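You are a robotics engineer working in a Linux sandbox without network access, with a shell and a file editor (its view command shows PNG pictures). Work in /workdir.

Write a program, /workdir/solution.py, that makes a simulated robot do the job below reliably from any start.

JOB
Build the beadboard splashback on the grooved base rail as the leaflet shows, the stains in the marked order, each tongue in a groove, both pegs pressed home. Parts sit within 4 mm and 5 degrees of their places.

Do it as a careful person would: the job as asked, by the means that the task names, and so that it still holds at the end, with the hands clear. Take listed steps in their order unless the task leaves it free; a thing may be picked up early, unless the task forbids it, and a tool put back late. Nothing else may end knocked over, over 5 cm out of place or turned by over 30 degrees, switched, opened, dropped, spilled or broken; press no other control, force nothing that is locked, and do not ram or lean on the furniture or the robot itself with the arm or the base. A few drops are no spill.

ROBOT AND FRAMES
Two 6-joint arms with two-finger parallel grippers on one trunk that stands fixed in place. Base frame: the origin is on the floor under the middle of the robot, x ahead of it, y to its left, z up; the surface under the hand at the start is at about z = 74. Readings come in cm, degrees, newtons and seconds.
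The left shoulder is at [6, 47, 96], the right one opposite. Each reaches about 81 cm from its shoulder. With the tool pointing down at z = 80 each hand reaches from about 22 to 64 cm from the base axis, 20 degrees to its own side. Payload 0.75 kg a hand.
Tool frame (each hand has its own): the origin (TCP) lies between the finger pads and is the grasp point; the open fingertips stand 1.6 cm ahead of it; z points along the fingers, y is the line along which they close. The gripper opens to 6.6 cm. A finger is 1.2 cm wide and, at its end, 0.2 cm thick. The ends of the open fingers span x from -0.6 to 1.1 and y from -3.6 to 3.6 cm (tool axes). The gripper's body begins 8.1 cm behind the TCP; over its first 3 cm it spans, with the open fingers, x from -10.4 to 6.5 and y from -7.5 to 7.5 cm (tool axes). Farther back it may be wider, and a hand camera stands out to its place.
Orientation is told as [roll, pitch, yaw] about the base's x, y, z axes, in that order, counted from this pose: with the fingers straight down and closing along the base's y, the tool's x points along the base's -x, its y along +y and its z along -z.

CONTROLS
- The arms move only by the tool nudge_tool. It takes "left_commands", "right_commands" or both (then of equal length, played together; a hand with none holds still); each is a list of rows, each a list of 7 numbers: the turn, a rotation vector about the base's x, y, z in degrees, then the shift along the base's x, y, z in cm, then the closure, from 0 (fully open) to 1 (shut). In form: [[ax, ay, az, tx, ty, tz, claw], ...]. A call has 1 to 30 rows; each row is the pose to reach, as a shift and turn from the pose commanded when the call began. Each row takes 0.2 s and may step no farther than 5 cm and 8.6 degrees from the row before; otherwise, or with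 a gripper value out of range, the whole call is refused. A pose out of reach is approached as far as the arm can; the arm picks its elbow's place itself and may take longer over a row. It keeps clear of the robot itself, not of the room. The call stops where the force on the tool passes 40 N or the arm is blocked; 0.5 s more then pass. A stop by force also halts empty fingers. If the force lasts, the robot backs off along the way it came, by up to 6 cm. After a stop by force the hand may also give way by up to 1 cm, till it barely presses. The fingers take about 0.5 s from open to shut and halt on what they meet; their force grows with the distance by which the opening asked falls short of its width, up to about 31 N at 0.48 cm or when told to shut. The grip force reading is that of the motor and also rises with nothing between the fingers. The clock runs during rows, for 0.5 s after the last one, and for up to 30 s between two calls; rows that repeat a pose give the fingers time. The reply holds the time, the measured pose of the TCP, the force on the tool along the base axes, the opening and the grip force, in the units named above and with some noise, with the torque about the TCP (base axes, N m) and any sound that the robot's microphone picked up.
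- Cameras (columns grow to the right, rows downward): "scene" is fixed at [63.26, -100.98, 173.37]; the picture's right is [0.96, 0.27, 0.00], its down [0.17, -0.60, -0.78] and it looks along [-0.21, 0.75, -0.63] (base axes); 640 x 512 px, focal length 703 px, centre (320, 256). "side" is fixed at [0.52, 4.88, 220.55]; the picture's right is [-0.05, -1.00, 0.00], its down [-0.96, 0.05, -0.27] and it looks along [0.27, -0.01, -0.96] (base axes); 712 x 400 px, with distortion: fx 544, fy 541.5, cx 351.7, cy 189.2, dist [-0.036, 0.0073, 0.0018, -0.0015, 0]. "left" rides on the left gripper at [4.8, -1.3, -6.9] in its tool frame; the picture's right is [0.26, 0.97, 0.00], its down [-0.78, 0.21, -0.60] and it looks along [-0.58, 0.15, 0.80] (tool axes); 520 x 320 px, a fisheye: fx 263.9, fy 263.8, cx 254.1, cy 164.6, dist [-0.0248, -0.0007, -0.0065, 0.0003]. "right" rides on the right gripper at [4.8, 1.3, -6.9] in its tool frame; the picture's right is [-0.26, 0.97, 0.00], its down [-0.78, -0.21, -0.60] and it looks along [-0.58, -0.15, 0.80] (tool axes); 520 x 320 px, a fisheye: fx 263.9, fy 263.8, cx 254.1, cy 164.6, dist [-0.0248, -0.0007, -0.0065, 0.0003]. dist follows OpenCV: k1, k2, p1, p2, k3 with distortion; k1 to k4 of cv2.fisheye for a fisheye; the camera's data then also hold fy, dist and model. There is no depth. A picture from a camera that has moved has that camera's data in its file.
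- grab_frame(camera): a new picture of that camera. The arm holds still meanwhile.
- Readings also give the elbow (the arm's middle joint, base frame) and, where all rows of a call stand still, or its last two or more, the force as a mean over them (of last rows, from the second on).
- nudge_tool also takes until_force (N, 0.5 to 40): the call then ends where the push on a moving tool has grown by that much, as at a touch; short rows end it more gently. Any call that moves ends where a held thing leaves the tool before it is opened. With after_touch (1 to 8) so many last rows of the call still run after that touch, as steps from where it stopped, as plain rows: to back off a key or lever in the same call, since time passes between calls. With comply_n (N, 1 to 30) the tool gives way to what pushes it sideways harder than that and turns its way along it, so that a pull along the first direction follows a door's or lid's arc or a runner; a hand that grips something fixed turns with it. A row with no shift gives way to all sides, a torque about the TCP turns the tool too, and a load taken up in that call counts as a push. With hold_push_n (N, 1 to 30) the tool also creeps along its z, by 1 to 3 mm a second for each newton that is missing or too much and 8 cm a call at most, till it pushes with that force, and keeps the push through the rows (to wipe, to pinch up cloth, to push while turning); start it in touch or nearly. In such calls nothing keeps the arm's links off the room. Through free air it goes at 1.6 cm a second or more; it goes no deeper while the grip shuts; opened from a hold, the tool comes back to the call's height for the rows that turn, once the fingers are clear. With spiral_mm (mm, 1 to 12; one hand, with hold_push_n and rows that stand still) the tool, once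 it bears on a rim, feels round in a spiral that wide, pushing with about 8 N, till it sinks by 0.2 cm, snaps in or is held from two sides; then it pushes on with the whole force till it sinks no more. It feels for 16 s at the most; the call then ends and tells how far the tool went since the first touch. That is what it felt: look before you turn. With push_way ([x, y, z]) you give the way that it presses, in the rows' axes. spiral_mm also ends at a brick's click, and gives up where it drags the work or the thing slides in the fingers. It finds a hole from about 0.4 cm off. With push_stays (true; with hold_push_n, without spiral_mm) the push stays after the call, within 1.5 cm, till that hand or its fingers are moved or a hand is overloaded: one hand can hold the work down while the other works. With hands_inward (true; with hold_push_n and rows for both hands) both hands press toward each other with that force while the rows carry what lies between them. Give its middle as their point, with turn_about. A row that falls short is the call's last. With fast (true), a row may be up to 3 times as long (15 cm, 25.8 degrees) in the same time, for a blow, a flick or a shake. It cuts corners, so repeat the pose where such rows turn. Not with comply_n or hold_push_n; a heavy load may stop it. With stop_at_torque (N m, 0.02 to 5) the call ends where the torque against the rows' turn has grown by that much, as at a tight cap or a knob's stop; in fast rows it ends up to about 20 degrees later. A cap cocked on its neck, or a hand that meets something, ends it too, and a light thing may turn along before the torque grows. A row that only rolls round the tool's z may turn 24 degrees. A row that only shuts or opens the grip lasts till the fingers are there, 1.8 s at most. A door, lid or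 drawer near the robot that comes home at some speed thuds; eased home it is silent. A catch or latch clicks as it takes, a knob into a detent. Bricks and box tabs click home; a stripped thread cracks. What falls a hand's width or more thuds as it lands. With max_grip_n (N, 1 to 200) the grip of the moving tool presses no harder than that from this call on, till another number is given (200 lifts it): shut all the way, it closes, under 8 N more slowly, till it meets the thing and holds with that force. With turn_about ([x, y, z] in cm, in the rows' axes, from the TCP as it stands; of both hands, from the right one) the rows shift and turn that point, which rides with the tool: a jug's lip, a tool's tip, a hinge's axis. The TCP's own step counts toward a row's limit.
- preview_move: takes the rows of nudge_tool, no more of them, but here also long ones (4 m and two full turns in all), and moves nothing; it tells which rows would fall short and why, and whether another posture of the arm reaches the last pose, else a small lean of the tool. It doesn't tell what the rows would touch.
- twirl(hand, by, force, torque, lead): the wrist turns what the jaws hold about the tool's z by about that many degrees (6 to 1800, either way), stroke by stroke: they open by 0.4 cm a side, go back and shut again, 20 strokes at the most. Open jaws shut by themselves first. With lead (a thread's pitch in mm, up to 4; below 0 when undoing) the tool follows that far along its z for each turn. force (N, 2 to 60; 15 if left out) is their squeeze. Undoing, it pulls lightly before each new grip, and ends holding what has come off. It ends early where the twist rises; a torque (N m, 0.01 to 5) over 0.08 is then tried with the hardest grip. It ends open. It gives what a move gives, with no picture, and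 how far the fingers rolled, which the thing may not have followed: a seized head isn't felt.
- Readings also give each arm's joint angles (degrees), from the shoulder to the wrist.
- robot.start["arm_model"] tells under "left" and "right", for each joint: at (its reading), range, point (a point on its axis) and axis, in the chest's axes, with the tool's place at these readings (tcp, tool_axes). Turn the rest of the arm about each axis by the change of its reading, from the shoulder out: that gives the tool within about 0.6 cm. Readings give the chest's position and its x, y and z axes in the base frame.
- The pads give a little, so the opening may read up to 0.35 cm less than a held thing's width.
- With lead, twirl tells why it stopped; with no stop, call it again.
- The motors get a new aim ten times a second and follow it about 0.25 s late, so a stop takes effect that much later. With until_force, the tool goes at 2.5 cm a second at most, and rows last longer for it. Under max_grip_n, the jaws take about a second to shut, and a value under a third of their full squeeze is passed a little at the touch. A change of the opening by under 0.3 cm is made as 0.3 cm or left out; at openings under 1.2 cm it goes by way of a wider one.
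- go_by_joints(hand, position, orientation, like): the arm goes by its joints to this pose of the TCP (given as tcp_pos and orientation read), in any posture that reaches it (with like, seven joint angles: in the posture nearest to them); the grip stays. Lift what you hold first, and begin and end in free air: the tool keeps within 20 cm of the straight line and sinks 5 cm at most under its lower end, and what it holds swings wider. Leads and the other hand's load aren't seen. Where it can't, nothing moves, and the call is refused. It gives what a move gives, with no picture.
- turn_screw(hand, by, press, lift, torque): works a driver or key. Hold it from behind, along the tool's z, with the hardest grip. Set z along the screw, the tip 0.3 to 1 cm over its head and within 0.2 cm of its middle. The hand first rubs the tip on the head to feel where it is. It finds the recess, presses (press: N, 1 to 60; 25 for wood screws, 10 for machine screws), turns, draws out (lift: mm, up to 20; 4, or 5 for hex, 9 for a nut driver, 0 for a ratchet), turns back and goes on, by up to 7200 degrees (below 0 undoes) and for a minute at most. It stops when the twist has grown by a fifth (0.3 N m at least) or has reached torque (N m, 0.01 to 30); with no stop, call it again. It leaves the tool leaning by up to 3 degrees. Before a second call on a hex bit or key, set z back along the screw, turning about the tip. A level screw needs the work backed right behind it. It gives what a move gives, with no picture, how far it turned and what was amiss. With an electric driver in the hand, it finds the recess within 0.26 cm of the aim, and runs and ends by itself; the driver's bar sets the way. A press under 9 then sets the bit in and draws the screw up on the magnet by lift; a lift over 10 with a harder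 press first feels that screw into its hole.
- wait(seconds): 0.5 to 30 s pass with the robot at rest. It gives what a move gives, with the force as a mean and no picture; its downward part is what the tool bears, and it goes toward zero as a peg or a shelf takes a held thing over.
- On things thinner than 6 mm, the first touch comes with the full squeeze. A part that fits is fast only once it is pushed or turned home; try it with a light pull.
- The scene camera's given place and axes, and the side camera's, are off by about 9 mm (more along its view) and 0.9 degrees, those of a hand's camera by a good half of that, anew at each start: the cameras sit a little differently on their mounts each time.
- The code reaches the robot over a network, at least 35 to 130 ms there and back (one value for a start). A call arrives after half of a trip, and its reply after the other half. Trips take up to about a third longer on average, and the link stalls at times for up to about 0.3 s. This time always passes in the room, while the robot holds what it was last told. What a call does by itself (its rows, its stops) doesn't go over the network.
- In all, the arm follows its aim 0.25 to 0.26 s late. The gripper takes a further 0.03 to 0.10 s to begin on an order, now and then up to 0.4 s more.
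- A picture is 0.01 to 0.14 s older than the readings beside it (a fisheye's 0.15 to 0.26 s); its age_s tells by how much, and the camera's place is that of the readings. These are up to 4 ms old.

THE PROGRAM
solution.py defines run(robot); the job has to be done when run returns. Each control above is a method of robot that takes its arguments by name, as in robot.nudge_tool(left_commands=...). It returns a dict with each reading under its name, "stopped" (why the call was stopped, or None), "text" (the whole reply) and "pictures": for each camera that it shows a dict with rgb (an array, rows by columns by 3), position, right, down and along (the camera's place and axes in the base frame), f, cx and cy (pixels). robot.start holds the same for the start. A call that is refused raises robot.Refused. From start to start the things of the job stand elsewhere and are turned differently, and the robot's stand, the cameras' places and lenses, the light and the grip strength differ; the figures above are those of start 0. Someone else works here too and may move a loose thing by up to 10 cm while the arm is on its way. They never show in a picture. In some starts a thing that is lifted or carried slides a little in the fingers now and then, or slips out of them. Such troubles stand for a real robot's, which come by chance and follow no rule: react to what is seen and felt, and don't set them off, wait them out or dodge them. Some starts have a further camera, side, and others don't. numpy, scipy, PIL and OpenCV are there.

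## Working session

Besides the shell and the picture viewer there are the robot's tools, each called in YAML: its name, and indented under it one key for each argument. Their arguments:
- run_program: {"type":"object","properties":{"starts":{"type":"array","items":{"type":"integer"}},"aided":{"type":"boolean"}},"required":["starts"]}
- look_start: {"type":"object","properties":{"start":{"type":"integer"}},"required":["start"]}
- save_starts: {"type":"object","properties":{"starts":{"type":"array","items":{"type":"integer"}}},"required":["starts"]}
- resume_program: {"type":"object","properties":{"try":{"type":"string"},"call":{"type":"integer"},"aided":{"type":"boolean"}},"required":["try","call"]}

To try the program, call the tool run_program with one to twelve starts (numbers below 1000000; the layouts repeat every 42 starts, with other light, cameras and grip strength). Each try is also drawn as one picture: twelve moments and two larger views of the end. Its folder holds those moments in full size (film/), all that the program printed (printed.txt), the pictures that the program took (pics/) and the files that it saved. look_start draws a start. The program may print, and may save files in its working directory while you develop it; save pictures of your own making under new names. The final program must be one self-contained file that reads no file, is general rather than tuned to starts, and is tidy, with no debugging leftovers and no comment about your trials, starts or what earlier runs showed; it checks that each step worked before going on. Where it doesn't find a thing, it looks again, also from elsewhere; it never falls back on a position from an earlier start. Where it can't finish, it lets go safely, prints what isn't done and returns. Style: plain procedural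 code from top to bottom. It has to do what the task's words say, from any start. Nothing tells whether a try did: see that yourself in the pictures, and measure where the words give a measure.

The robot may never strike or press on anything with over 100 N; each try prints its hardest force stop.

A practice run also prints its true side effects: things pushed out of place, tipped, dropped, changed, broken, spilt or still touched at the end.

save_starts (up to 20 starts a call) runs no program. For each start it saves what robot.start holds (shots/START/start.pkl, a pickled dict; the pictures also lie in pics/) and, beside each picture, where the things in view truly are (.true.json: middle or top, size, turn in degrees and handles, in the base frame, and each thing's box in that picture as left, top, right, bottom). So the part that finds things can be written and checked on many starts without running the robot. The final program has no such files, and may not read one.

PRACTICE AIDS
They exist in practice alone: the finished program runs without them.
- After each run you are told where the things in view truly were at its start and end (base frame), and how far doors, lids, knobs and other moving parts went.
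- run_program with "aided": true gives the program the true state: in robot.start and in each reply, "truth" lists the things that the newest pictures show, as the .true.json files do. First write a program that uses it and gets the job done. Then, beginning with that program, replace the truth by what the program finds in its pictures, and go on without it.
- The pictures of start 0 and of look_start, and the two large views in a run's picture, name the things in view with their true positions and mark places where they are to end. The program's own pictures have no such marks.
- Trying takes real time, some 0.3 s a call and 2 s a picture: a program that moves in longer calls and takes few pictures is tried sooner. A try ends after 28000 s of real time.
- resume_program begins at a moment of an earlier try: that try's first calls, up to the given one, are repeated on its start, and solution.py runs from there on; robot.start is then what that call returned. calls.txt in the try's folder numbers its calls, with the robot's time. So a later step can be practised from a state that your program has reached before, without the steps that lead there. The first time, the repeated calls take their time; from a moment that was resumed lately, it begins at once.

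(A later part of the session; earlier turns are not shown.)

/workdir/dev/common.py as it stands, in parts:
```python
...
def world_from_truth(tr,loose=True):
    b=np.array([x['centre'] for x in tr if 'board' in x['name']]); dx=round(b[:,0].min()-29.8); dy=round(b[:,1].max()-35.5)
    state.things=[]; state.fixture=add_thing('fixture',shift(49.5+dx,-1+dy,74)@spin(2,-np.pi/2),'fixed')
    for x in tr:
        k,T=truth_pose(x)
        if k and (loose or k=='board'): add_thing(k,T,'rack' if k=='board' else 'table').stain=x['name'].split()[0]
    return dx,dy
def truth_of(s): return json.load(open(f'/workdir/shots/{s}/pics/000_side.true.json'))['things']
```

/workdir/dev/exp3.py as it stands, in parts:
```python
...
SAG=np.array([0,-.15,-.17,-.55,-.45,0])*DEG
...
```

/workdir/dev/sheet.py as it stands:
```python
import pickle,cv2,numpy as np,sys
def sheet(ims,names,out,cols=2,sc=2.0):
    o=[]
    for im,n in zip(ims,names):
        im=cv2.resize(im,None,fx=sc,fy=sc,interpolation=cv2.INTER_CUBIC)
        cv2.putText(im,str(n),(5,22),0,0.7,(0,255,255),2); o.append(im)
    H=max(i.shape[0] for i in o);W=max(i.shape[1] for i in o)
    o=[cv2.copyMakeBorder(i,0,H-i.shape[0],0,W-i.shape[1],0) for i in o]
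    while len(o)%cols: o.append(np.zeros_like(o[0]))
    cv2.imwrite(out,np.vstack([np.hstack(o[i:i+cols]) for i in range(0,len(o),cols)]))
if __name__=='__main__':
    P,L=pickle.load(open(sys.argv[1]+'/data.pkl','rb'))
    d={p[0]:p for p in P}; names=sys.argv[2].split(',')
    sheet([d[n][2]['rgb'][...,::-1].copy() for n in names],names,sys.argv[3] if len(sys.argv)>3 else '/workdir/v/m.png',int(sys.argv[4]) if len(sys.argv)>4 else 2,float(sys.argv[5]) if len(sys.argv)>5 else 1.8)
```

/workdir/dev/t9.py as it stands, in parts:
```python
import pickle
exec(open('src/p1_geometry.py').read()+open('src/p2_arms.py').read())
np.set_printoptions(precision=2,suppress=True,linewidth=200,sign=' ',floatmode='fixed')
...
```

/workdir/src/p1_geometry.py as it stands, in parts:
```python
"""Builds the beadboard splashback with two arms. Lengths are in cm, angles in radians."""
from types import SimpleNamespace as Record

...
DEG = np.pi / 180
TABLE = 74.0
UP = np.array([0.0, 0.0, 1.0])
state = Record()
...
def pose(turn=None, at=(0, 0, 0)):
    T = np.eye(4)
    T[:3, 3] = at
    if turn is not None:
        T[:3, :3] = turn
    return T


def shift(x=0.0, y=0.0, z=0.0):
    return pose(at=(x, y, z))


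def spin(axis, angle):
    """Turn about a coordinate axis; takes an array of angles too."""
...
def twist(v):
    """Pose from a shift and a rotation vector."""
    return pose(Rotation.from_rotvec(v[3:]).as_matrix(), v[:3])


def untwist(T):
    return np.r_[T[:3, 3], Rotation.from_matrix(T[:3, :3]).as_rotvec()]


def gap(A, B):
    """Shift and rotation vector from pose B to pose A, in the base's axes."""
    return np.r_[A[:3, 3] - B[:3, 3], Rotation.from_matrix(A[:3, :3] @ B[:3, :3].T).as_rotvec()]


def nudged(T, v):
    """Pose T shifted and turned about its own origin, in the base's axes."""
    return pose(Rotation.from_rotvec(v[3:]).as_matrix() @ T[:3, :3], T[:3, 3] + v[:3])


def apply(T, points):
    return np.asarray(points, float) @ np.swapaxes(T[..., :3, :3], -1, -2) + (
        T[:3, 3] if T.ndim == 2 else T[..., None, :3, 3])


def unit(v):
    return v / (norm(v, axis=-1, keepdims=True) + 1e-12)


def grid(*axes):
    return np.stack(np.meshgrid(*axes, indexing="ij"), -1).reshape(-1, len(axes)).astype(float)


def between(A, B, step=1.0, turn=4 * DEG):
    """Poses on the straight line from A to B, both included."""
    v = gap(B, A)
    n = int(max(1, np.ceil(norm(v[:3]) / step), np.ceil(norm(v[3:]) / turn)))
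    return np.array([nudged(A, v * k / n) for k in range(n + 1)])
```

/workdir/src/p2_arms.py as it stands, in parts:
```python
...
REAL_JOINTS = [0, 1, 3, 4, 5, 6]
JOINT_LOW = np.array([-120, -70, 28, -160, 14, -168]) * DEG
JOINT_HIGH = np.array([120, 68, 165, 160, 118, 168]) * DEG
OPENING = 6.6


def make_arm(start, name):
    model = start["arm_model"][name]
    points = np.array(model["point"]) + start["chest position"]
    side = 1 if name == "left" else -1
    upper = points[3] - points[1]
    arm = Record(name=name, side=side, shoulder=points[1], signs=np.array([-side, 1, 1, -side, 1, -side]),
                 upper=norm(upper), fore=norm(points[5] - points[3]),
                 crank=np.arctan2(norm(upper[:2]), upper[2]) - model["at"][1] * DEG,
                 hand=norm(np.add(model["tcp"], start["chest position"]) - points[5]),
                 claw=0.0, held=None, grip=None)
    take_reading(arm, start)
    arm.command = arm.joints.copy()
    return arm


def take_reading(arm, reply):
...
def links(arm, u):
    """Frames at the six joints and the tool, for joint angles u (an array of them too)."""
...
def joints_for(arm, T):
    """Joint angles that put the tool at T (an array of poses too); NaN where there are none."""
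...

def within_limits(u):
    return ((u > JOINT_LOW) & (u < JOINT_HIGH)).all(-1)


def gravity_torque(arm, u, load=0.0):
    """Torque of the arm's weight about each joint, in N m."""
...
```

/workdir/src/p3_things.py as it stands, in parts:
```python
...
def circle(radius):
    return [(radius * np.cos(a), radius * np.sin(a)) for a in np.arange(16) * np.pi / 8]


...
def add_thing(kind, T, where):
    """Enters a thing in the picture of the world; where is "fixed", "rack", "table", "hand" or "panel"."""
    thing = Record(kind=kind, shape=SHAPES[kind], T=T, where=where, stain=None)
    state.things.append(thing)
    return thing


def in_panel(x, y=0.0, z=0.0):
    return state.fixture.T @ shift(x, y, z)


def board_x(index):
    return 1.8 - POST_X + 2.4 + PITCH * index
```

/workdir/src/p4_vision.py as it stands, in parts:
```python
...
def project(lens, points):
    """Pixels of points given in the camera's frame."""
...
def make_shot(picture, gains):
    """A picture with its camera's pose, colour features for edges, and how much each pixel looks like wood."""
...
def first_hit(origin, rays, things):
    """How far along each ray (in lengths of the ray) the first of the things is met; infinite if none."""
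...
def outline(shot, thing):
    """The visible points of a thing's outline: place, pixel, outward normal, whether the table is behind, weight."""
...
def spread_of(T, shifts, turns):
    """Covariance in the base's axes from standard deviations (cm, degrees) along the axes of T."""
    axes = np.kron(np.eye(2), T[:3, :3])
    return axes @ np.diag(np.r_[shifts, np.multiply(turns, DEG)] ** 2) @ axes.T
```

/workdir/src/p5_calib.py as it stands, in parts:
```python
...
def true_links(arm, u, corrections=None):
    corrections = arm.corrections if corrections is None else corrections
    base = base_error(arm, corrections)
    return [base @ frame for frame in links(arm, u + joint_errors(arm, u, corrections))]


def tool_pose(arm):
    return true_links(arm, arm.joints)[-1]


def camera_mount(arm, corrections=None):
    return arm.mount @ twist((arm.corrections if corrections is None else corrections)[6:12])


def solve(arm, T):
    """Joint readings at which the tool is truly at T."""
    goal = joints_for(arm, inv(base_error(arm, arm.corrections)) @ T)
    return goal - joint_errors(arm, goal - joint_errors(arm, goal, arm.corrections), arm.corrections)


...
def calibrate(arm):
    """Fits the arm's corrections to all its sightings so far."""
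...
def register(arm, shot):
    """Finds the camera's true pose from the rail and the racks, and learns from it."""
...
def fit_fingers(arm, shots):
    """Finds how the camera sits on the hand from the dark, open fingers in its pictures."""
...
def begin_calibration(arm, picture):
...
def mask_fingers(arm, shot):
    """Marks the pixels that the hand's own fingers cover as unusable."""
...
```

View /workdir/v/m.png

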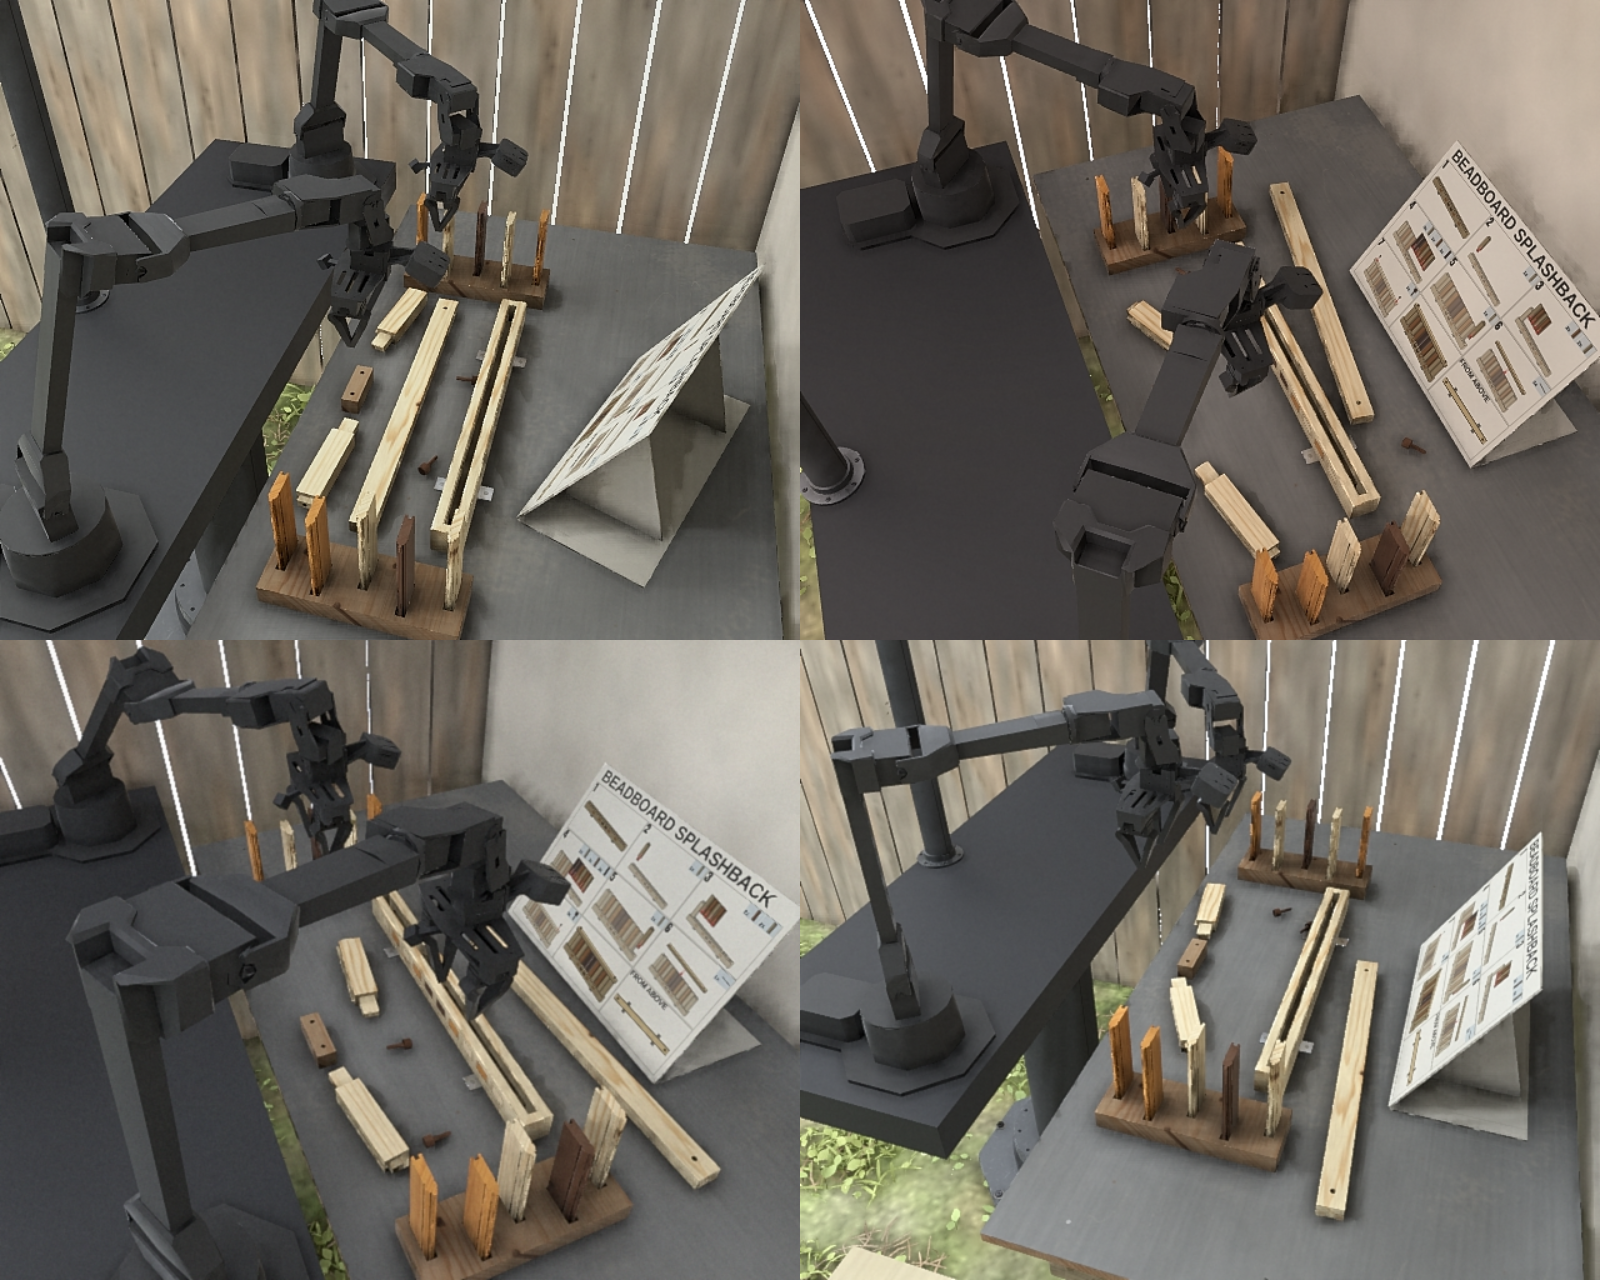

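```bash
cd /workdir; 
python3 - <<'EOF'
import re
p='src/p2_arms.py'; s=open(p).read()
s=s.replace("JOINT_LOW = np.array([-120, -70, 28, -160, 14, -168]) * DEG","JOINT_LOW = np.array([-120, -70, 24, -160, 14, -168]) * DEG")
s=s.replace("""                 claw=0.0, held=None, grip=None)
    take_reading(arm, start)
    arm.command = arm.joints.copy()
""","""                 opening=OPENING, held=None, grip=None, slack=np.zeros(6))
    take_reading(arm, start)
    arm.command = arm.joints + lag(arm, arm.joints, arm.slack)
""")
s=s.rstrip('\n')+'''


def lag(arm, u, slack):
    """How far the command must lead the joints; slack (-1 to 1) tells which way each joint last moved."""
    torque = gravity_torque(arm, u)
    return (SAG * torque + slack * (FRICTION + [0, 0.075, 0, 0, 0, 0] * abs(torque))) * DEG


'''
s=s.replace("OPENING = 6.6\n","SAG = np.array([0, -0.15, -0.17, -0.55, -0.45, 0])\nFRICTION = np.array([0.25, 0.2, 0.45, 0.12, 0.12, 0.28])\nOPENING = 6.6\n")
s=s.replace('''def within_limits(u):
    return ((u > JOINT_LOW) & (u < JOINT_HIGH)).all(-1)
''','''def strain(u):
    """Near zero in the middle of the joints' ranges, growing toward their ends, infinite beyond them."""
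    spare = np.nan_to_num(np.minimum(u - JOINT_LOW, JOINT_HIGH - u), nan=-1)
    return np.where(spare.min(-1) > 0, np.exp(-abs(spare) / (10 * DEG)).sum(-1), np.inf)
''')
open(p,'w').write(s)
EOF
cat > src/p7_motion.py <<'EOF'
# ---------------------------------------------------------------- room to move

FINGER_TAPER = np.array([(-7.5, -3, 3, 2.8), (-5.5, -2.7, 2.7, 2.6), (-2.5, -1.6, 1.7, 2.0), (1.6, -0.6, 0.9, 0.25)])
AMPLE = 3.0


def hand_balls(arm, opening):
    """Balls (x, y, z, radius) in the tool's frame that cover the hand."""
    balls = [(4.8, -1.3 * arm.side, -6.9, 2.2), (0, 0, -12, 4.4), (0, 0, -16, 4.4), (0, 0, -20, 4.4)]
    for z in (1.6, 0.7, -0.3, -1.4, -2.5, -4, -5.5, -7):
        low, high, thick = (np.interp(z, FINGER_TAPER[:, 0], FINGER_TAPER[:, k]) for k in (1, 2, 3))
        balls += [(x, side * (opening / 2 + y), z, 0) for x in np.linspace(low, high, 2 if z > -2 else 3)
                  for y in (0, thick) for side in (-1, 1)]
    return np.r_[balls, grid([-1.6, 1.6], np.linspace(-6.2, 6.2, 6), [-9.2], [2]),
                 grid([-8.8, -6.8, -4.6], [-0.9, 0.9], [-11.4, -9.1], [2.1])]


def hand_shape(arm, opening):
    half, camera = opening / 2, -1.3 * arm.side
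    return Record(boxes=np.array([(-1.4, 1.5, -half - 1.4, half + 1.4, -1, 1.6),
                                  (-2.7, 2.7, -half - 2.6, half + 2.6, -7.5, -1), (-3, 3, -7.5, 7.5, -11, -7.5),
                                  (-3.6, 3.6, -3.6, 3.6, -23, -8), (-10.4, -3, -2.3, 2.3, -13, -7.5),
                                  (3, 6.5, camera - 1.6, camera + 1.6, -9, -5.3)]).reshape(-1, 3, 2).transpose(0, 2, 1))


def body_of(arm):
    """The hand, forearm and upper arm as things."""
    frames = true_links(arm, arm.joints)
    limb = Record(boxes=np.array([[(-4, -4, -3), (4.5, 4, 33)]]))
    return [Record(T=frames[6], shape=hand_shape(arm, arm.width)), Record(T=frames[2], shape=limb),
            Record(T=frames[1] @ spin(1, arm.crank), shape=limb)]


def other(arm):
    return state.arms[arm is state.arms[0]]


def room(points, radii, things):
    """For each set of balls (sets by balls by 3), their least distance from the things, up to AMPLE."""
    least = np.full(len(points), AMPLE)
    for thing in things:
        boxes = thing.shape.boxes
        low, high = boxes[:, 0].min(0), boxes[:, 1].max(0)
        extent = abs(thing.T[:3, :3]) @ (high - low) / 2 + AMPLE
        sets, balls = np.nonzero((abs(points - apply(thing.T, (low + high) / 2)) < extent + radii[:, None]).all(2))
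        local = apply(inv(thing.T), points[sets, balls])[:, None]
        beyond = np.maximum(boxes[:, 0] - local, local - boxes[:, 1])
        distance = norm(np.maximum(beyond, 0), axis=2) + np.minimum(beyond.max(2), 0)
        np.minimum.at(least, sets, distance.min(1) - radii[balls])
    return least


def clearance(arm, path, opening, things, carried=()):
    """The least distance of the arm, and of points that it carries, from the things and the table, pose by pose."""
    frames = true_links(arm, path)
    hand, fore = hand_balls(arm, opening), grid([0], [0], np.arange(2, 29, 4), [4.2])
    hand = np.r_[hand, np.c_[np.reshape(carried, (-1, 3)), np.zeros(len(carried))]]
    points = np.concatenate([apply(frames[6], hand[:, :3]), apply(frames[2], fore[:, :3])], 1)
    radii = np.r_[hand[:, 3], fore[:, 3]]
    return np.minimum(room(points, radii, things), (points[..., 2] - radii).min(1) - TABLE + 0.2)


def obstacles(*but):
    return [thing for thing in state.things if not any(thing is exempt for exempt in but)]


def free_way(arm, path):
    """Clearance along a path for the arm as it is now, with what it holds, from everything else."""
    carried = apply(arm.grip, arm.held.shape.skin) if arm.held else ()
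    return clearance(arm, path, arm.width, obstacles(arm.held) + body_of(other(arm)), carried)


def joint_line(corners):
    return np.concatenate([np.linspace(a, b, 2 + int(abs(b - a) @ [60, 55, 45, 25, 30, 12] / 2))[:-1]
                           for a, b in zip(corners, corners[1:])] + [corners[-1:]])


def find_route(arm, goal):
    """A short path of joint readings to goal that keeps clear of everything, or None."""
    random = np.random.default_rng(1)
    start = arm.joints
    ends = free_way(arm, np.array([start, goal]))
    routes = [np.array([start, goal])]
    for size in np.geomspace(0.15, 1.2, 400):
        vias = start + np.sort(random.uniform(-0.1, 1.1, (2, 1)), 0) * (goal - start)
        vias += size * (random.normal(size=(2, 6)) * [0.3, 0.25, 0.3, 0.4, 0.4, 0.4] + [0, -0.4, 0.1, 0, 0, 0])
        routes.append(np.r_[[start], np.clip(vias, JOINT_LOW + 0.05, JOINT_HIGH - 0.05), [goal]])
    for corners in sorted(routes, key=lambda c: norm(np.diff(c, axis=0) * [3, 3, 2, 1, 1, 1], axis=1).sum()):
        path = joint_line(corners)
        steps = np.arange(len(path))
        need = np.minimum(2.2, np.minimum(ends[0] + 0.25 * steps, ends[1] + 0.25 * steps[::-1]) - 0.3)
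        if (free_way(arm, path[::3]) >= need[::3]).all() and (free_way(arm, path) >= need).all():
            return path
    return None


# ---------------------------------------------------------------- moving

class Setback(Exception):
    """Raised when a step has not gone as planned and has to be begun anew."""


def take_in(reply):
    """Notes a reply's readings, and moves what is held along with the hands."""
    for arm in state.arms:
        take_reading(arm, reply)
        if arm.held:
            arm.held.T = tool_pose(arm) @ arm.grip


def send(arms, paths, touching=False, **options):
    """One call that takes the arms through joint readings, a row each."""
    commands = {}
    for arm, path in zip(arms, paths):
        if not np.isfinite(path).all():
            raise Setback("a pose is out of reach")
        origin, rows = links(arm, arm.command)[-1], []
        for before, u in zip(np.r_[[arm.aim], path], path):
            arm.slack = np.clip(arm.slack + (u - before) / (0.1 * DEG), -1, 1)
            arm.command = u + lag(arm, u, arm.slack)
            move = gap(links(arm, arm.command)[-1], origin)
            rows.append([*(move[3:] / DEG).tolist(), *move[:3].tolist(), 1 - arm.opening / OPENING])
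        arm.aim = path[-1]
        commands[arm.name + "_commands"] = rows
    reply = state.robot.nudge_tool(**commands, **options)
    take_in(reply)
    for arm in arms:
        if reply["stopped"] or options:
            arm.slack = np.zeros(6)
            arm.aim, arm.command = arm.joints, arm.joints + lag(arm, arm.joints, arm.slack)
        elif not touching:
            arm.command += 0.5 * (arm.joints - arm.aim)
    for arm in arms:
        if arm.held and arm.opening == 0 and arm.width < 0.25:
            raise Setback(f"the {arm.held.kind} slipped out of the fingers")
    return reply


def glide(arms, paths, pace=3.5, touching=False):
    """Takes the arms along paths of joint readings, easing in and out, at most pace cm a row."""
    paths = [np.r_[[arm.aim], path] for arm, path in zip(arms, paths)]
    if not np.isfinite(paths).all():
        raise Setback("a pose is out of reach")
    steps = []
    for arm, path in zip(arms, paths):
        tools = links(arm, path)[-1]
        moves = np.array([gap(B, A) for A, B in zip(tools, tools[1:])])
        steps += [norm(moves[:, :3], axis=1) / pace, norm(moves[:, 3:], axis=1) / (1.9 * DEG * pace),
                  abs(np.diff(path, axis=0)).max(1) / (2.5 * DEG * pace)]
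    progress = np.r_[0, np.cumsum(np.max(steps, 0) + 1e-6)]
    calls = int(np.ceil(progress[-1] / 22))
    for call in range(calls):
        share = np.linspace(0, 1, 2 + int(1.3 * progress[-1] / calls))[1:]
        marks = (call + 0.5 * share + 0.25 * (1 - np.cos(np.pi * share))) * progress[-1] / calls
        reply = send(arms, [np.stack([np.interp(marks, progress, u) for u in path.T], 1) for path in paths], touching)
        if reply["stopped"] and not touching:
            raise Setback("the arm was stopped: " + reply["stopped"])
    return reply


def travel(arm, goal):
    """Takes the arm through free air to these joint readings."""
    path = find_route(arm, goal)
    if path is None and not other(arm).held:
        rest(other(arm))
        path = find_route(arm, goal)
    if path is None:
        raise Setback(f"the {arm.name} arm finds no free way")
    glide([arm], [path[1:]])


def rest(arm):
    """Takes the arm up and aside."""
    goal = np.array([-8 * arm.side, -5, 85, 0, 85, 0]) * DEG
    if abs(arm.joints - goal).max() > 3 * DEG:
        path = find_route(arm, goal)
        if path is None:
            raise Setback(f"the {arm.name} arm finds no free way")
        glide([arm], [path[1:]])


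def aimed_pose(arm):
    return true_links(arm, arm.aim)[-1]


def straight(arms, goals, pace=1.0, touching=False):
    """Moves the tools along straight lines to their goals."""
    count = max(len(between(aimed_pose(arm), goal)) for arm, goal in zip(arms, goals))
    lines = [np.array([nudged(aimed_pose(arm), f * gap(goal, aimed_pose(arm))) for f in np.linspace(0, 1, count)[1:]])
             for arm, goal in zip(arms, goals)]
    return glide(arms, [solve(arm, line) for arm, line in zip(arms, lines)], pace, touching)


def set_fingers(arms, opening):
    for arm in arms:
        arm.opening = opening
    send(arms, [arm.aim[None] for arm in arms], touching=True)


EOF
python3 - <<'EOF'
p='/workdir/src/p2_arms.py'; s=open(p).read()
s=s.replace("    arm.command = arm.joints + lag(arm, arm.joints, arm.slack)\n","    arm.aim, arm.command = arm.joints, arm.joints + lag(arm, arm.joints, arm.slack)\n")
open(p,'w').write(s)
EOF
python3 - <<'EOF'
import pickle
st=pickle.load(open('/workdir/shots/0/start.pkl','rb'))
print(st['arm_model']['left']['range'],st['arm_model']['left']['at'])
EOF
```

```text
[[-175.0, 175.0], [-104.0, 70.0], [0.0, 0.0], [2.0, 178.0], [-175.0, 175.0], [-105.0, 126.0], [-175.0, 175.0]] [42.75, 16.19, 0.0, 81.52, -0.01, 83.45, 42.52]
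```

```bash
cd /workdir; cat > src/p8_plan.py <<'EOF'
# ---------------------------------------------------------------- choosing grasps

def grasps_at(centre, closing, thickness, tilts, bite, cost=0.0):
    """Grasps that close along the thing's x (0) or y (1); at tilt 0 the fingers point down its z.

    The fingertips go bite cm past centre.
    """
    square = shift(*centre) @ spin(2, (1 - closing) * np.pi / 2) @ spin(1, np.pi)
    return [Record(G=square @ spin(1, tilt * DEG) @ spin(2, flip) @ shift(-0.15, 0, bite - 1.6), closing=closing,
                   thickness=thickness, opening=min(thickness + 2.2, OPENING), cost=cost + 0.1 * abs(np.sin(tilt * DEG)))
            for tilt in tilts for flip in (0, np.pi)]


def make_grasps():
    fan, sides = np.arange(-90, 91, 15), np.r_[-135:-44:15, 45:136:15]
    board = (grasps_at((-0.2, 0, 6.6), 1, 1.2, fan, 1.4) + grasps_at((-0.2, 0, -6.6), 1, 1.2, fan + 180, 1.4, 0.3)
             + grasps_at((0, 0, 6.9), 0, 4.8, np.arange(-60, 61, 15), 1.1, 1.0))
    for z in (-3, 1.5):
        board += grasps_at((-0.2, 0, z), 1, 1.2, sides, 1.2, 0.3) + grasps_at((0, 0, z), 0, 4.8, sides, 0.4, 1.0)
    grasps = {"board": board}
    for kind, tongue in (("tongued post", 0.4), ("grooved post", 0.0)):
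        grasps[kind] = grasps_at((0, 0, 6.6), 1, 2.6, fan, 1.2) + grasps_at((tongue / 2, 0, 6.6), 0, 3.6 + tongue, fan, 1.0, 0.4)
        for z in (-3.5, 0, 3):
            grasps[kind] += (grasps_at((0, 0, z), 1, 2.6, sides, 1.1, 0.1)
                             + grasps_at((tongue / 2, 0, z), 0, 3.6 + tongue, sides, 0.8, 0.3))
    return grasps


GRASPS = make_grasps()
BACK_OFF = np.array([shift(z=-d) for d in (0, 1, 2.5, 4, 6)])
MEETINGS = np.array([pose(turn, at) for turn in Rotation.random(400, random_state=0).as_matrix()
                     for at in ((40, -7, 110), (40, 7, 110), (46, 0, 110))])


def stroke_costs(arm, tools, opening, things, carried=None):
    """For rows of tool poses (ways by poses): how strained and cramped each way is; infinite if it cannot be gone."""
    u = solve(arm, tools)
    costs = strain(u).max(1) + np.where(np.nan_to_num(abs(np.diff(u, axis=1))).max((1, 2)) < 50 * DEG, 0, np.inf)
    for k in np.nonzero(np.isfinite(costs))[0]:
        least = clearance(arm, u[k], opening[k], things, () if carried is None else carried[k]).min()
        costs[k] += 2 * max(0, 1 - least) ** 2 if least > 0.2 else np.inf
    return costs


def handling_costs(arm, thing, grasps, way):
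    """What it takes, with each grasp, to close on or let go of the thing at way[0] and to move it along the way."""
    G = np.array([g.G for g in grasps])
    stand_in = Record(T=way[0], shape=thing.shape)
    costs = stroke_costs(arm, (way[0] @ G)[:, None] @ BACK_OFF, [g.opening for g in grasps], obstacles(thing) + [stand_in])
    good = np.nonzero(np.isfinite(costs))[0]
    if len(good):
        costs[good] = np.maximum(costs[good], stroke_costs(arm, way[None] @ G[good, None],
                                                           [grasps[k].thickness for k in good], obstacles(thing)))
    return costs + [g.cost for g in grasps]


def meeting_costs(arm, grasps):
    """How well the arm reaches each grasp with the thing at each of the places for handing over."""
    tools = MEETINGS[None] @ np.array([g.G for g in grasps])[:, None]
    return strain(joints_for(arm, tools)) + 0.4 * (1 + tools[..., 2, 2]) ** 2


def sharing_costs(giver, grasp, taker, grasps):
    """How close the giver's hand, holding with grasp, comes to the taker's with each of its grasps."""
    balls = hand_balls(taker, 5.5)
    hands = np.array([g.G for g in grasps])[:, None] @ BACK_OFF[::4]
    givers = [Record(T=grasp.G @ back, shape=hand_shape(giver, grasp.opening)) for back in BACK_OFF[::4]]
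    least = room(apply(hands, balls[:, :3]).reshape(len(grasps), -1, 3), np.tile(balls[:, 3], 2), givers)
    return np.where(least > 1.0, 2 + 0.5 * (AMPLE - least), np.inf) + [g.cost for g in grasps]


def handover_costs(giver, grasp, reach, plan, level):
    """Costs (the taker's grasps by meeting places) of going on after a handover from this grasp."""
    taker = other(giver)
    onward = plan.onward[level][taker.name]
    good = np.nonzero(np.isfinite(onward))[0]
    costs = np.full((len(onward), len(MEETINGS)), np.inf)
    if len(good) and np.isfinite(reach).any():
        sharing = sharing_costs(giver, grasp, taker, [plan.grasps[k] for k in good])
        costs[good] = (onward[good] + sharing)[:, None] + plan.reach[taker.name][good] + reach
    return costs


def make_plan(thing, way, fit):
    """For each arm and grasp: the cost of bringing the thing along way (given from its end back) with 0, 1, 2 handovers."""
    grasps = GRASPS[thing.kind]
    return Record(grasps=grasps, way=way, fit=fit, reach={}, onward=[
        {arm.name: handling_costs(arm, thing, grasps, way) + [fit(g) for g in grasps] for arm in state.arms}])


def allow_handover(plan):
    """Extends the plan by one more handover."""
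    plan.reach = plan.reach or {arm.name: meeting_costs(arm, plan.grasps) for arm in state.arms}
    level = len(plan.onward) - 1
    plan.onward.append({arm.name: np.minimum(plan.onward[level][arm.name], [
        handover_costs(arm, g, reach, plan, level).min() for g, reach in zip(plan.grasps, plan.reach[arm.name])])
        for arm in state.arms})


def lifting_way(thing):
    return np.array([shift(z=height) @ thing.T for height in (0, 2, 4.5)])


def choose_pick(thing, plan):
    """The arm and the grasp with which to pick the thing up."""
    picks = {arm.name: handling_costs(arm, thing, plan.grasps, lifting_way(thing)) for arm in state.arms}
    for level in range(3):
        if level == len(plan.onward):
            allow_handover(plan)
        totals = np.array([picks[arm.name] + plan.onward[level][arm.name] for arm in state.arms])
        if totals.min() < (3, 7, np.inf)[level]:
            k, g = np.unravel_index(totals.argmin(), totals.shape)
            return state.arms[k], plan.grasps[g], level, totals.min()
    raise Setback(f"no grasp brings the {thing.kind} to its place")


EOF
cat >> dev/common.py <<'EOF'
def fake_world(s):
    st=pickle.load(open(f'/workdir/shots/{s}/start.pkl','rb'))
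    state.arms=[make_arm(st,h) for h in('left','right')]
    for a in state.arms:
        begin_calibration(a,st['pictures'][a.name]); a.joints=a.aim=np.array([-8*a.side,-5,85,0,85,0])*DEG
    return world_from_truth(truth_of(s))
def gname(g):
    z=g.G[:3,2]; t=np.degrees(np.arctan2(z[1-g.closing],-z[2])); return f"{'EF'[g.closing]}z{(g.G[2,3]):.0f}t{t:.0f}"
EOF
cat > dev/t14.py <<'EOF'
exec(open('/workdir/dev/common.py').read())
seen=set()
for s in range(42):
    d=fake_world(s)
    if d in seen: continue
    seen.add(d); t0=time.time(); o=f'{s} {d} '
    B=[t for t in state.things if t.kind=='board']; P={t.kind:t for t in state.things}
    def do(t,goal,way,fit=lambda g:0):
        global o
        try:
            plan=make_plan(t,np.array(way),fit); a,g,l,c=choose_pick(t,plan); o+=f'| {a.name[0]}{l} {gname(g)} {c:.1f} '
        except Setback: o+='| NONE '
        t.T=goal; t.where='panel'
    goal=in_panel(-POST_X,0,RAIL_TOP+5.35); do(P['tongued post'],goal,[shift(z=h)@goal for h in(0,2,5)])
    for i,st_ in enumerate('bare honey bare honey walnut walnut honey bare honey bare'.split()):
        goal=in_panel(board_x(i),0,10.5)
        c=[b for b in B if b.where=='rack' and b.stain==st_]; b=min(c,key=lambda b:(np.sign(apply(inv(state.fixture.T),b.T[:3,3])[0])*(1 if i<5 else -1),b.T[0,3]))
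        do(b,goal,[goal,goal@shift(1.2,0,0),goal@shift(1.2,0,3.5)])
    goal=in_panel(POST_X,0,RAIL_TOP+5.35); do(P['grooved post'],goal,[goal,goal@shift(0,0,2)@spin(1,10*DEG),goal@shift(1.5,0,5)@spin(1,10*DEG)])
    print(o,f'{time.time()-t0:.0f}s',flush=True)
EOF
python3 dev/t14.py 2>&1 | grep -v Warn
```

```text
0 (0, 0) | r1 Ez-4t-120 4.0 | l0 Fz7t0 0.2 | l0 Fz7t0 0.6 | l0 Fz7t15 0.9 | l0 Fz7t15 1.8 | l1 Fz7t15 4.0 | r0 Fz7t-30 0.6 | r0 Fz7t-15 0.4 | r0 Fz7t-15 0.2 | r0 Fz7t-15 0.2 | r0 Fz7t-15 0.2 | l1 Ez-4t-120 3.9  12s
1 (5, 5) | r1 Ez-4t-105 4.2 | l0 Fz7t0 0.3 | l0 Fz7t15 0.9 | l0 Fz7t15 1.1 | NONE | l1 Fz-3t75 5.2 | r0 Fz7t-60 1.3 | r0 Fz7t-45 1.0 | r0 Fz7t-30 0.8 | r0 Fz7t-30 0.6 | r0 Fz7t-15 0.4 | l1 Ez-4t-120 4.0  10s
2 (10, -10) | r1 Ez-4t-105 4.6 | NONE | NONE | NONE | l1 Fz7t45 5.8 | l1 Fz-3t75 4.3 | r0 Fz7t-45 1.2 | r0 Fz7t-30 0.8 | r0 Fz7t-30 0.6 | r0 Fz7t-15 0.5 | r0 Fz7t-15 0.9 | r2 Ez7t-90 6.3  15s
4 (0, -5) | r1 Ez-4t-105 3.8 | l0 Fz7t15 0.3 | l0 Fz7t15 1.0 | l1 Fz7t15 4.2 | l1 Fz-3t75 3.9 | l1 Fz-3t75 3.8 | r0 Fz7t-15 0.3 | r0 Fz7t-15 0.3 | r0 Fz7t-15 0.2 | r0 Fz7t-15 0.2 | r0 Fz7t-15 0.2 | l1 Ez-4t-135 4.8  11s
10 (5, -10) | r1 Ez-3t-90 3.3 | NONE | l1 Fz7t30 5.0 | l1 Fz7t30 4.4 | l1 Fz-3t75 4.2 | l1 Fz-3t75 3.7 | r0 Fz7t-15 0.6 | r0 Fz7t-15 0.3 | r0 Fz7t-15 0.2 | r0 Fz7t-15 0.2 | r0 Fz7t-15 0.3 | r2 Ez3t-90 5.7  16s
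12 (5, 10) | l2 Ez3t-90 5.7 | l0 Fz7t0 0.2 | l0 Fz7t0 0.5 | l0 Fz7t0 0.8 | l0 Fz7t15 1.2 | NONE | r0 Fz7t-75 2.1 | r0 Fz7t-75 1.3 | r0 Fz7t-60 1.0 | r0 Fz7t-30 0.8 | r0 Fz7t-30 0.6 | l1 Ez-0t-105 3.7  13s
15 (0, -10) | r1 Ez-3t-90 3.1 | l0 Fz7t15 0.5 | r0 Fz7t-75 2.2 | l1 Fz7t15 3.9 | l1 Fz-3t75 3.6 | l1 Fz-3t75 3.5 | r0 Fz7t-15 0.2 | r0 Fz7t-15 0.2 | r0 Fz7t-15 0.2 | r0 Fz7t-15 0.2 | r0 Fz7t-15 0.2 | r2 Ez3t-90 5.8  15s
20 (10, 10) | l2 Ez3t-90 5.7 | l0 Fz7t15 0.5 | l0 Fz7t15 1.4 | NONE | NONE | NONE | NONE | NONE | r0 Fz7t-75 2.0 | r0 Fz7t-60 1.4 | r0 Fz7t-60 1.4 | l1 Ez-4t-105 4.1  12s
24 (10, 5) | l2 Ez3t-90 5.8 | l0 Fz7t15 1.0 | NONE | NONE | NONE | NONE | NONE | r0 Fz7t-75 1.8 | r0 Fz7t-60 1.3 | r0 Fz7t-45 1.1 | r0 Fz7t-45 1.1 | l1 Ez-4t-135 5.1  12s
26 (0, 10) | l2 Ez3t-90 5.5 | l0 Fz7t0 0.2 | l0 Fz7t-15 0.3 | l0 Fz7t0 0.4 | l0 Fz7t0 0.5 | l0 Fz7t15 0.9 | r0 Fz7t-60 1.1 | r0 Fz7t-45 1.0 | r0 Fz7t-30 0.6 | r0 Fz7t-15 0.4 | r0 Fz7t-15 0.3 | l1 Ez-3t-90 3.3  14s
27 (0, 5) | r1 Ez-4t-135 5.2 | l0 Fz7t0 0.2 | l0 Fz7t0 0.4 | l0 Fz7t0 0.5 | l0 Fz7t15 0.9 | l0 Fz7t15 1.5 | r0 Fz7t-45 0.9 | r0 Fz7t-30 0.7 | r0 Fz7t-15 0.4 | r0 Fz7t-15 0.2 | r0 Fz7t-15 0.2 | l1 Ez-4t-105 3.5  8s
28 (5, -5) | r1 Ez-4t-105 3.7 | l0 Fz7t15 0.9 | NONE | l1 Fz-3t75 5.4 | l1 Fz7t30 4.5 | l1 Fz-3t75 4.0 | r0 Fz7t-30 0.7 | r0 Fz7t-30 0.6 | r0 Fz7t-15 0.3 | r0 Fz7t-15 0.2 | r0 Fz7t-15 0.3 | r2 Ez3t-90 5.7  19s
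33 (5, 0) | r1 Ez-4t-120 4.0 | l0 Fz7t15 0.4 | l0 Fz7t15 1.2 | NONE | l1 Fz-3t75 5.3 | l1 Fz-3t75 4.4 | r0 Fz7t-45 1.0 | r0 Fz7t-30 0.7 | r0 Fz7t-30 0.5 | r0 Fz7t-15 0.3 | r0 Fz7t-15 0.3 | l1 Ez-4t-135 4.6  15s
```

```bash
cd /workdir; mv src/p7_motion.py src/p6_motion.py; mv src/p6_find.py src/p8_find.py; mv src/p8_plan.py src/p9_plan.py
cat > src/p7_look.py <<'EOF'
# ---------------------------------------------------------------- looking

def mask_bodies(shot, bodies):
    """Marks the pixels that an arm covers as unusable."""
    for body in bodies:
        for low, high in body.shape.boxes:
            points = apply(inv(shot.T) @ body.T, grid(*np.linspace(low - 0.3, high + 0.3, 4).T))
            points = points[points[:, 2] > 0.3 * norm(points, axis=1)]
            if len(points) > 2:
                cv2.fillConvexPoly(shot.usable, cv2.convexHull(project(shot.lens, points).round().astype(np.int32)), 0)


def hand_shot(arm, picture):
    shot = make_shot(picture, arm.gains)
    arm.joints = joints_for(arm, shot.T @ inv(arm.mount))
    shot.T = tool_pose(arm) @ camera_mount(arm)
    mask_fingers(arm, shot)
    mask_bodies(shot, body_of(other(arm)))
    register(arm, shot)
    if arm.held:
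        arm.held.T = tool_pose(arm) @ arm.grip
        shot.T = tool_pose(arm) @ camera_mount(arm)
    return shot


def take_shot(arm):
    """A picture from the hand's camera, with its true pose."""
    time.sleep(0.3)
    return hand_shot(arm, state.robot.grab_frame(camera=arm.name)["pictures"][arm.name])


def frames_along(ways):
    """Poses whose z axes point along these ways."""
    ways = unit(np.asarray(ways, float))
    return spin(2, np.arctan2(ways[..., 1], ways[..., 0])) @ spin(1, np.arccos(ways[..., 2]))


def viewpoint(arm, target, toward, distance, subject=None):
    """Joint readings from which the camera sees target, as nearly as may be from the side that toward points to."""
    random = np.random.default_rng(2)
    ways = unit(unit(np.array(toward, float)) + random.normal(size=(90, 3)) * np.linspace(0, 0.8, 90)[:, None])
    ranges = distance * np.exp(random.normal(size=90) * np.linspace(0, 0.25, 90))
    rolls = spin(2, np.arange(16) * np.pi / 8) @ inv(frames_along([-0.34, 0.09 * arm.side, 0.94]))
    tools = frames_along(-ways)[:, None] @ rolls
    eyes = target + ranges[:, None] * ways
    tools[..., :3, 3] = eyes[:, None] - tools[..., :3, :3] @ camera_mount(arm)[:3, 3]
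    u = solve(arm, tools)
    hidden = first_hit(target, eyes - target, obstacles(subject, state.fixture) + body_of(other(arm))) < 1
    costs = 3 * norm(ways - ways[0], axis=1) + 3 * abs(np.log(ranges / distance)) + 5 * hidden
    costs = (costs[:, None] + strain(u) + 0.25 * np.nan_to_num(norm(u - arm.joints, axis=2))).ravel()
    u = u.reshape(-1, 6)[np.argsort(costs)[:min(300, np.isfinite(costs).sum())]]
    for group in np.array_split(u, 10):
        free = np.nonzero(free_way(arm, group) > 2.5)[0]
        if len(free):
            return group[free[0]]
    raise Setback(f"the {arm.name} camera finds no place to look from")


def look_at(arm, target, toward, distance=22.0, subject=None):
    travel(arm, viewpoint(arm, target, toward, distance, subject))
    return take_shot(arm)


def spread_about(T, shifts, turns, thing):
    """Covariance of a thing's pose when it shifts and turns by these deviations about the frame T."""
    lever = np.eye(6)
    lever[:3, 3:] = np.cross(np.eye(3), thing.T[:3, 3] - T[:3, 3]).T
    return lever @ spread_of(T, shifts, turns) @ lever.T


def survey():
    """Takes each camera over its half of the table, and learns from that where the hands truly are."""
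    shots = []
    for arm in state.arms:
        own = [hand_shot(arm, state.robot.start["pictures"][arm.name])]
        if arm is state.arms[0]:
            rest(other(arm))
        for x, y, toward in ((20, -10, (0, -0.2, 1)), (28, -14, (0.4, -0.4, 1)), (24, 4, (0.2, -0.1, 1)),
                             (8, 6, (0.4, -0.2, 1)), (4, -12, (0.3, 0, 1)), (12, -2, (0.1, -1, 0.8))):
            own.append(look_at(arm, in_panel(-arm.side * x, y)[:3, 3],
                               state.fixture.T[:3, :3] @ np.multiply(toward, (-arm.side, 1, 1)), 32))
        arm.finger_fit = fit_fingers(arm, own)
        calibrate(arm)
        calibrate(arm)
        rest(arm)
        shots += own
    return shots


EOF
sed -i 's/^from types import SimpleNamespace as Record/import time\nfrom types import SimpleNamespace as Record/' src/p1_geometry.py
cat > src/pa_handle.py <<'EOF'
# ---------------------------------------------------------------- picking up and handing over

def seat_in_fingers(arm, thing, grasp):
    """Notes that the arm holds the thing, squared up and centred by the pads."""
    now = inv(tool_pose(arm)) @ thing.T
    axis = now[:3, grasp.closing] * np.sign(now[1, grasp.closing])
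    now = twist(np.r_[0, 0, 0, np.cross(axis, [0, 1, 0])]) @ now
    now[1, 3] = inv(grasp.G)[1, 3]
    arm.held, arm.grip, arm.grasp, thing.where = thing, now, grasp, "hand"
    thing.T = tool_pose(arm) @ arm.grip


def close_on(arm, thing, grasp, doubt):
    """Comes up to the thing, looks at it once more, and grips it."""
    arm.opening = grasp.opening
    travel(arm, solve(arm, thing.T @ grasp.G @ BACK_OFF[-1]))
    before = thing.T
    fit = fit_outline([take_shot(arm)], thing, thing, doubt)
    if fit.share < 0.3:
        thing.T = before
    straight([arm], [thing.T @ grasp.G], 1.2)
    set_fingers([arm], 0)
    if not -0.5 < arm.width - grasp.thickness < 0.3:
        raise Setback(f"the fingers missed the {thing.kind}")


def let_go(arms, where):
    """Opens the fingers and backs off."""
    thing = arms[0].held
    for arm in arms:
        arm.held = None
    thing.where = where
    set_fingers(arms, arms[0].grasp.opening)
    straight(arms, [aimed_pose(arm) @ BACK_OFF[-1] for arm in arms], 1.5)


def pick_up(arm, thing, grasp):
    flat = thing.where == "table"
    close_on(arm, thing, grasp, spread_of(np.eye(4), (0.3, 0.3, 0.02), (0.1, 0.1, 2) if flat else (0.5, 0.5, 1)))
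    seat_in_fingers(arm, thing, grasp)
    straight([arm], [shift(z=4.5) @ aimed_pose(arm)], 1.2)


def measure_grip(arm, shots):
    """Finds from pictures how the thing sits in the fingers."""
    thing = arm.held
    fit = fit_outline(shots, thing, thing, spread_about(tool_pose(arm), (0.3, 0.05, 0.3), (0.5, 2.5, 1), thing))
    if fit.share > 0.4:
        arm.grip = inv(tool_pose(arm)) @ thing.T
    thing.T = tool_pose(arm) @ arm.grip
    return fit.share > 0.4


def hand_over(giver, plan, level):
    """Passes the thing to the other hand, with a grasp that needs at most level further handovers."""
    thing, taker = giver.held, other(giver)
    holding = Record(G=inv(giver.grip), opening=giver.grasp.opening)
    costs = handover_costs(giver, holding, meeting_costs(giver, [holding])[0], plan, level)
    for best in np.argsort(costs, axis=None)[:min(200, np.isfinite(costs).sum())]:
        g, m = np.unravel_index(best, costs.shape)
        grasp, meeting = plan.grasps[g], MEETINGS[m]
        giving, taking = solve(giver, meeting @ holding.G @ BACK_OFF), solve(taker, meeting @ grasp.G @ BACK_OFF)
        if not np.isfinite(strain(np.r_[giving, taking])).all():
            continue
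        posed = Record(**{**vars(giver), "joints": giving[0]})
        if (free_way(giver, giving[:1]).min() > 2 and clearance(giver, giving, OPENING, obstacles(thing)).min() > 2
                and clearance(taker, taking, grasp.opening, obstacles(thing) + body_of(posed)).min() > 0.8):
            break
    else:
        raise Setback(f"the hands find no way to pass the {thing.kind}")
    travel(giver, giving[0])
    measure_grip(giver, [take_shot(giver)])
    close_on(taker, thing, grasp, spread_about(tool_pose(giver), (0.3, 0.2, 0.3), (0.7, 2, 1), thing))
    giver.held = None
    seat_in_fingers(taker, thing, grasp)
    set_fingers([giver], giver.grasp.opening)
    straight([giver], [aimed_pose(giver) @ BACK_OFF[-1]], 1.5)
    rest(giver)
    return taker


def fetch(thing, plan):
    """Gets the thing into the hand that can bring it to its place."""
    arm, grasp, handovers, _ = choose_pick(thing, plan)
    rest(other(arm))
    pick_up(arm, thing, grasp)
    for level in range(handovers)[::-1]:
        arm = hand_over(arm, plan, level)
    return arm


def carry_to(arm, T):
    travel(arm, solve(arm, T @ inv(arm.grip)))


def move_thing(arms, T, pace=1.0, touching=False):
    return straight(arms, [T @ inv(arm.grip) for arm in arms], pace, touching)


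EOF
cat > dev/hooks.py <<'EOF'
# ---- development hooks
import pickle as _pk, os as _os
np.set_printoptions(precision=2,suppress=True,linewidth=220)
D6=np.r_[1,1,1,1/DEG,1/DEG,1/DEG]
DEV=Record(n=0,t=0,truth={},calls=0,fits=[],quiet=False)
def P6(T,ref): return untwist(inv(ref)@T)*D6
def say(*a): print(f'[{DEV.t:.0f}s c{DEV.calls}]',*a,flush=True)
class Spy:
    def __init__(s,r): s.r=r; s.start=r.start; s.Refused=r.Refused; s.note(r.start)
    def note(s,r):
        DEV.t=r.get('t',DEV.t); DEV.last=r
        if 'truth' in r: DEV.tr=r['truth']
    def __getattr__(s,k):
        f=getattr(s.r,k)
        def g(*a,**kw):
            DEV.calls+=1; r=f(*a,**kw); s.note(r)
            if r.get('stopped'): say('STOP',r['stopped'])
            if 'sound' in r: say('SOUND',r['sound'])
            return r
        return g
def truth_pose(x):
    n=x['name']; a=x['yaw']*DEG; c=x['centre']
    if 'board' in n: return 'board',shift(*c)@spin(2,a)
    if 'post' in n: return n,shift(*c)@spin(2,a)@spin(0,np.pi/2)@shift(-.2*(n[0]=='t'))
    if 'cap' in n: return 'cap',shift(*c)@spin(2,a)
    if 'peg' in n: return 'peg',shift(*c)@spin(2,a)@spin(0,np.pi/2)
    return None,None
def drawn(shot,things,sc=1.5):
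    im=np.clip(shot.rgb[...,::-1],0,255).astype(np.uint8)
    im[shot.usable==0,0]=np.minimum(im[shot.usable==0,0].astype(int)+35,255)
    im=cv2.resize(im,None,fx=sc,fy=sc,interpolation=cv2.INTER_CUBIC)
    for t in things:
        P,uv,n,plain,w=outline(shot,t)
        for u,s in zip(uv,plain): cv2.circle(im,tuple(int(x) for x in ((u+.5)*sc-.5)*16),10,(0,0,255) if t.kind=='fixture' else (0,255,0) if s else (255,80,0),-1,cv2.LINE_AA,4)
    return im
def dump(shot,things,tag):
    DEV.n+=1; im=drawn(shot,things); cv2.putText(im,f'{DEV.n} {tag}',(5,18),0,.55,(0,255,255),1,cv2.LINE_AA); cv2.imwrite(f'f{DEV.n:03d}.jpg',im,[1,88]); return DEV.n
_fit=fit_outline
def fit_outline(shots,thing,mover,cov):
    T0=mover.T.copy(); r=_fit(shots,thing,mover,cov)
    if mover is thing and thing.kind!='fixture' and not DEV.quiet:
        ns=[dump(s,[state.fixture,thing],f'{thing.kind} {r.share:.2f}') for s in shots]
        say('fit',thing.kind,thing.where,ns,f'{r.share:.2f} L{r.length:.0f}',P6(thing.T,T0))
    return r
def truth_near(thing):
    DEV.tr=[]; state.robot.grab_frame(camera='scene')
    c=[x for x in DEV.tr if thing.kind.split()[-1] in x['name']]
    if not c: return None
    x=min(c,key=lambda x:norm(x['centre']-thing.T[:3,3])); return apply(inv(state.fixture.T),x['centre']),x['yaw'],x['tilt']
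def save_state(name):
    r=state.robot; state.robot=None; _pk.dump((state,DEV.calls),open(name+'.pkl','wb')); state.robot=r; say('saved',name)
def load_state(path,robot):
    s,n=_pk.load(open(path,'rb')); vars(state).update(vars(s)); state.robot=Spy(robot); DEV.calls=n
def begin_aided(robot):
    state.robot=Spy(robot); st=robot.start
    state.arms=[make_arm(st,h) for h in('left','right')]
    for a in state.arms: begin_calibration(a,st['pictures'][a.name])
    s=int(_os.getcwd().split('start')[-1].split('_')[0])%42
    import json; tr=json.load(open(f'/workdir/shots/{s}/pics/000_side.true.json'))['things']
    b=np.array([x['centre'] for x in tr if 'board' in x['name']]); dx=round(b[:,0].min()-29.8); dy=round(b[:,1].max()-35.5)
    state.things=[]; state.fixture=add_thing('fixture',shift(49.5+dx,-1+dy,74)@spin(2,-np.pi/2),'fixed')
    for x in tr:
        k,T=truth_pose(x)
        if k: add_thing(k,T,'rack' if k=='board' else 'table').stain=x['name'].split()[0]
def report(arm,tag,ref):
    say(tag,'thing',P6(arm.held.T,ref) if arm.held else P6(tool_pose(arm),ref),'err',gap(tool_pose(arm),aimed_pose(arm))*D6,'F',arm.wrench[:3],'w',arm.width)
EOF
cat > dev/exp4.py <<'EOF'
def run(robot):
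    begin_aided(robot)
    shots=survey()
    for a in state.arms: say(a.name,len(a.sightings),a.finger_fit.share,a.corrections[:12]*np.r_[D6,D6],a.corrections[12:24]/DEG)
    for s in shots: dump(s,state.things,f'survey {s.share:.2f}')
    _pk.dump(shots,open('shots.pkl','wb'))
    save_state('s0')
    post=[t for t in state.things if t.kind=='tongued post'][0]
    goal=in_panel(-POST_X,0,RAIL_TOP+5.35)
    plan=make_plan(post,np.array([shift(z=h)@goal for h in(0,2,5)]),lambda g:0)
    arm=fetch(post,plan)
    carry_to(arm,shift(z=5)@goal)
    own=take_shot(arm); measure_grip(arm,[own]); report(arm,'hover',goal); say('truth',truth_near(post))
    obs=look_at(other(arm),post.T[:3,3]-3*UP,state.fixture.T[:3,:3]@[.7,-.7,.5],24,post)
    measure_grip(arm,[own,obs]); report(arm,'hover',goal)
    save_state('s1')
    for h in (4,2.7,1.5,0.5,0,-.4):
        move_thing([arm],shift(z=h)@goal,.4,True); report(arm,f'h {h}',goal); say('truth',truth_near(post))
    say(DEV.last.keys())
    let_go([arm],'panel'); say('truth',truth_near(post))
    rest(arm); save_state('s2')
EOF
cat > dev/mk.sh <<'EOF'
#!/bin/bash
cd /workdir; cat src/p*.py dev/hooks.py "$@" > solution.py; python3 -m py_compile solution.py
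EOF
chmod +x dev/mk.sh; dev/mk.sh dev/exp4.py
```

```text
(no output)
```

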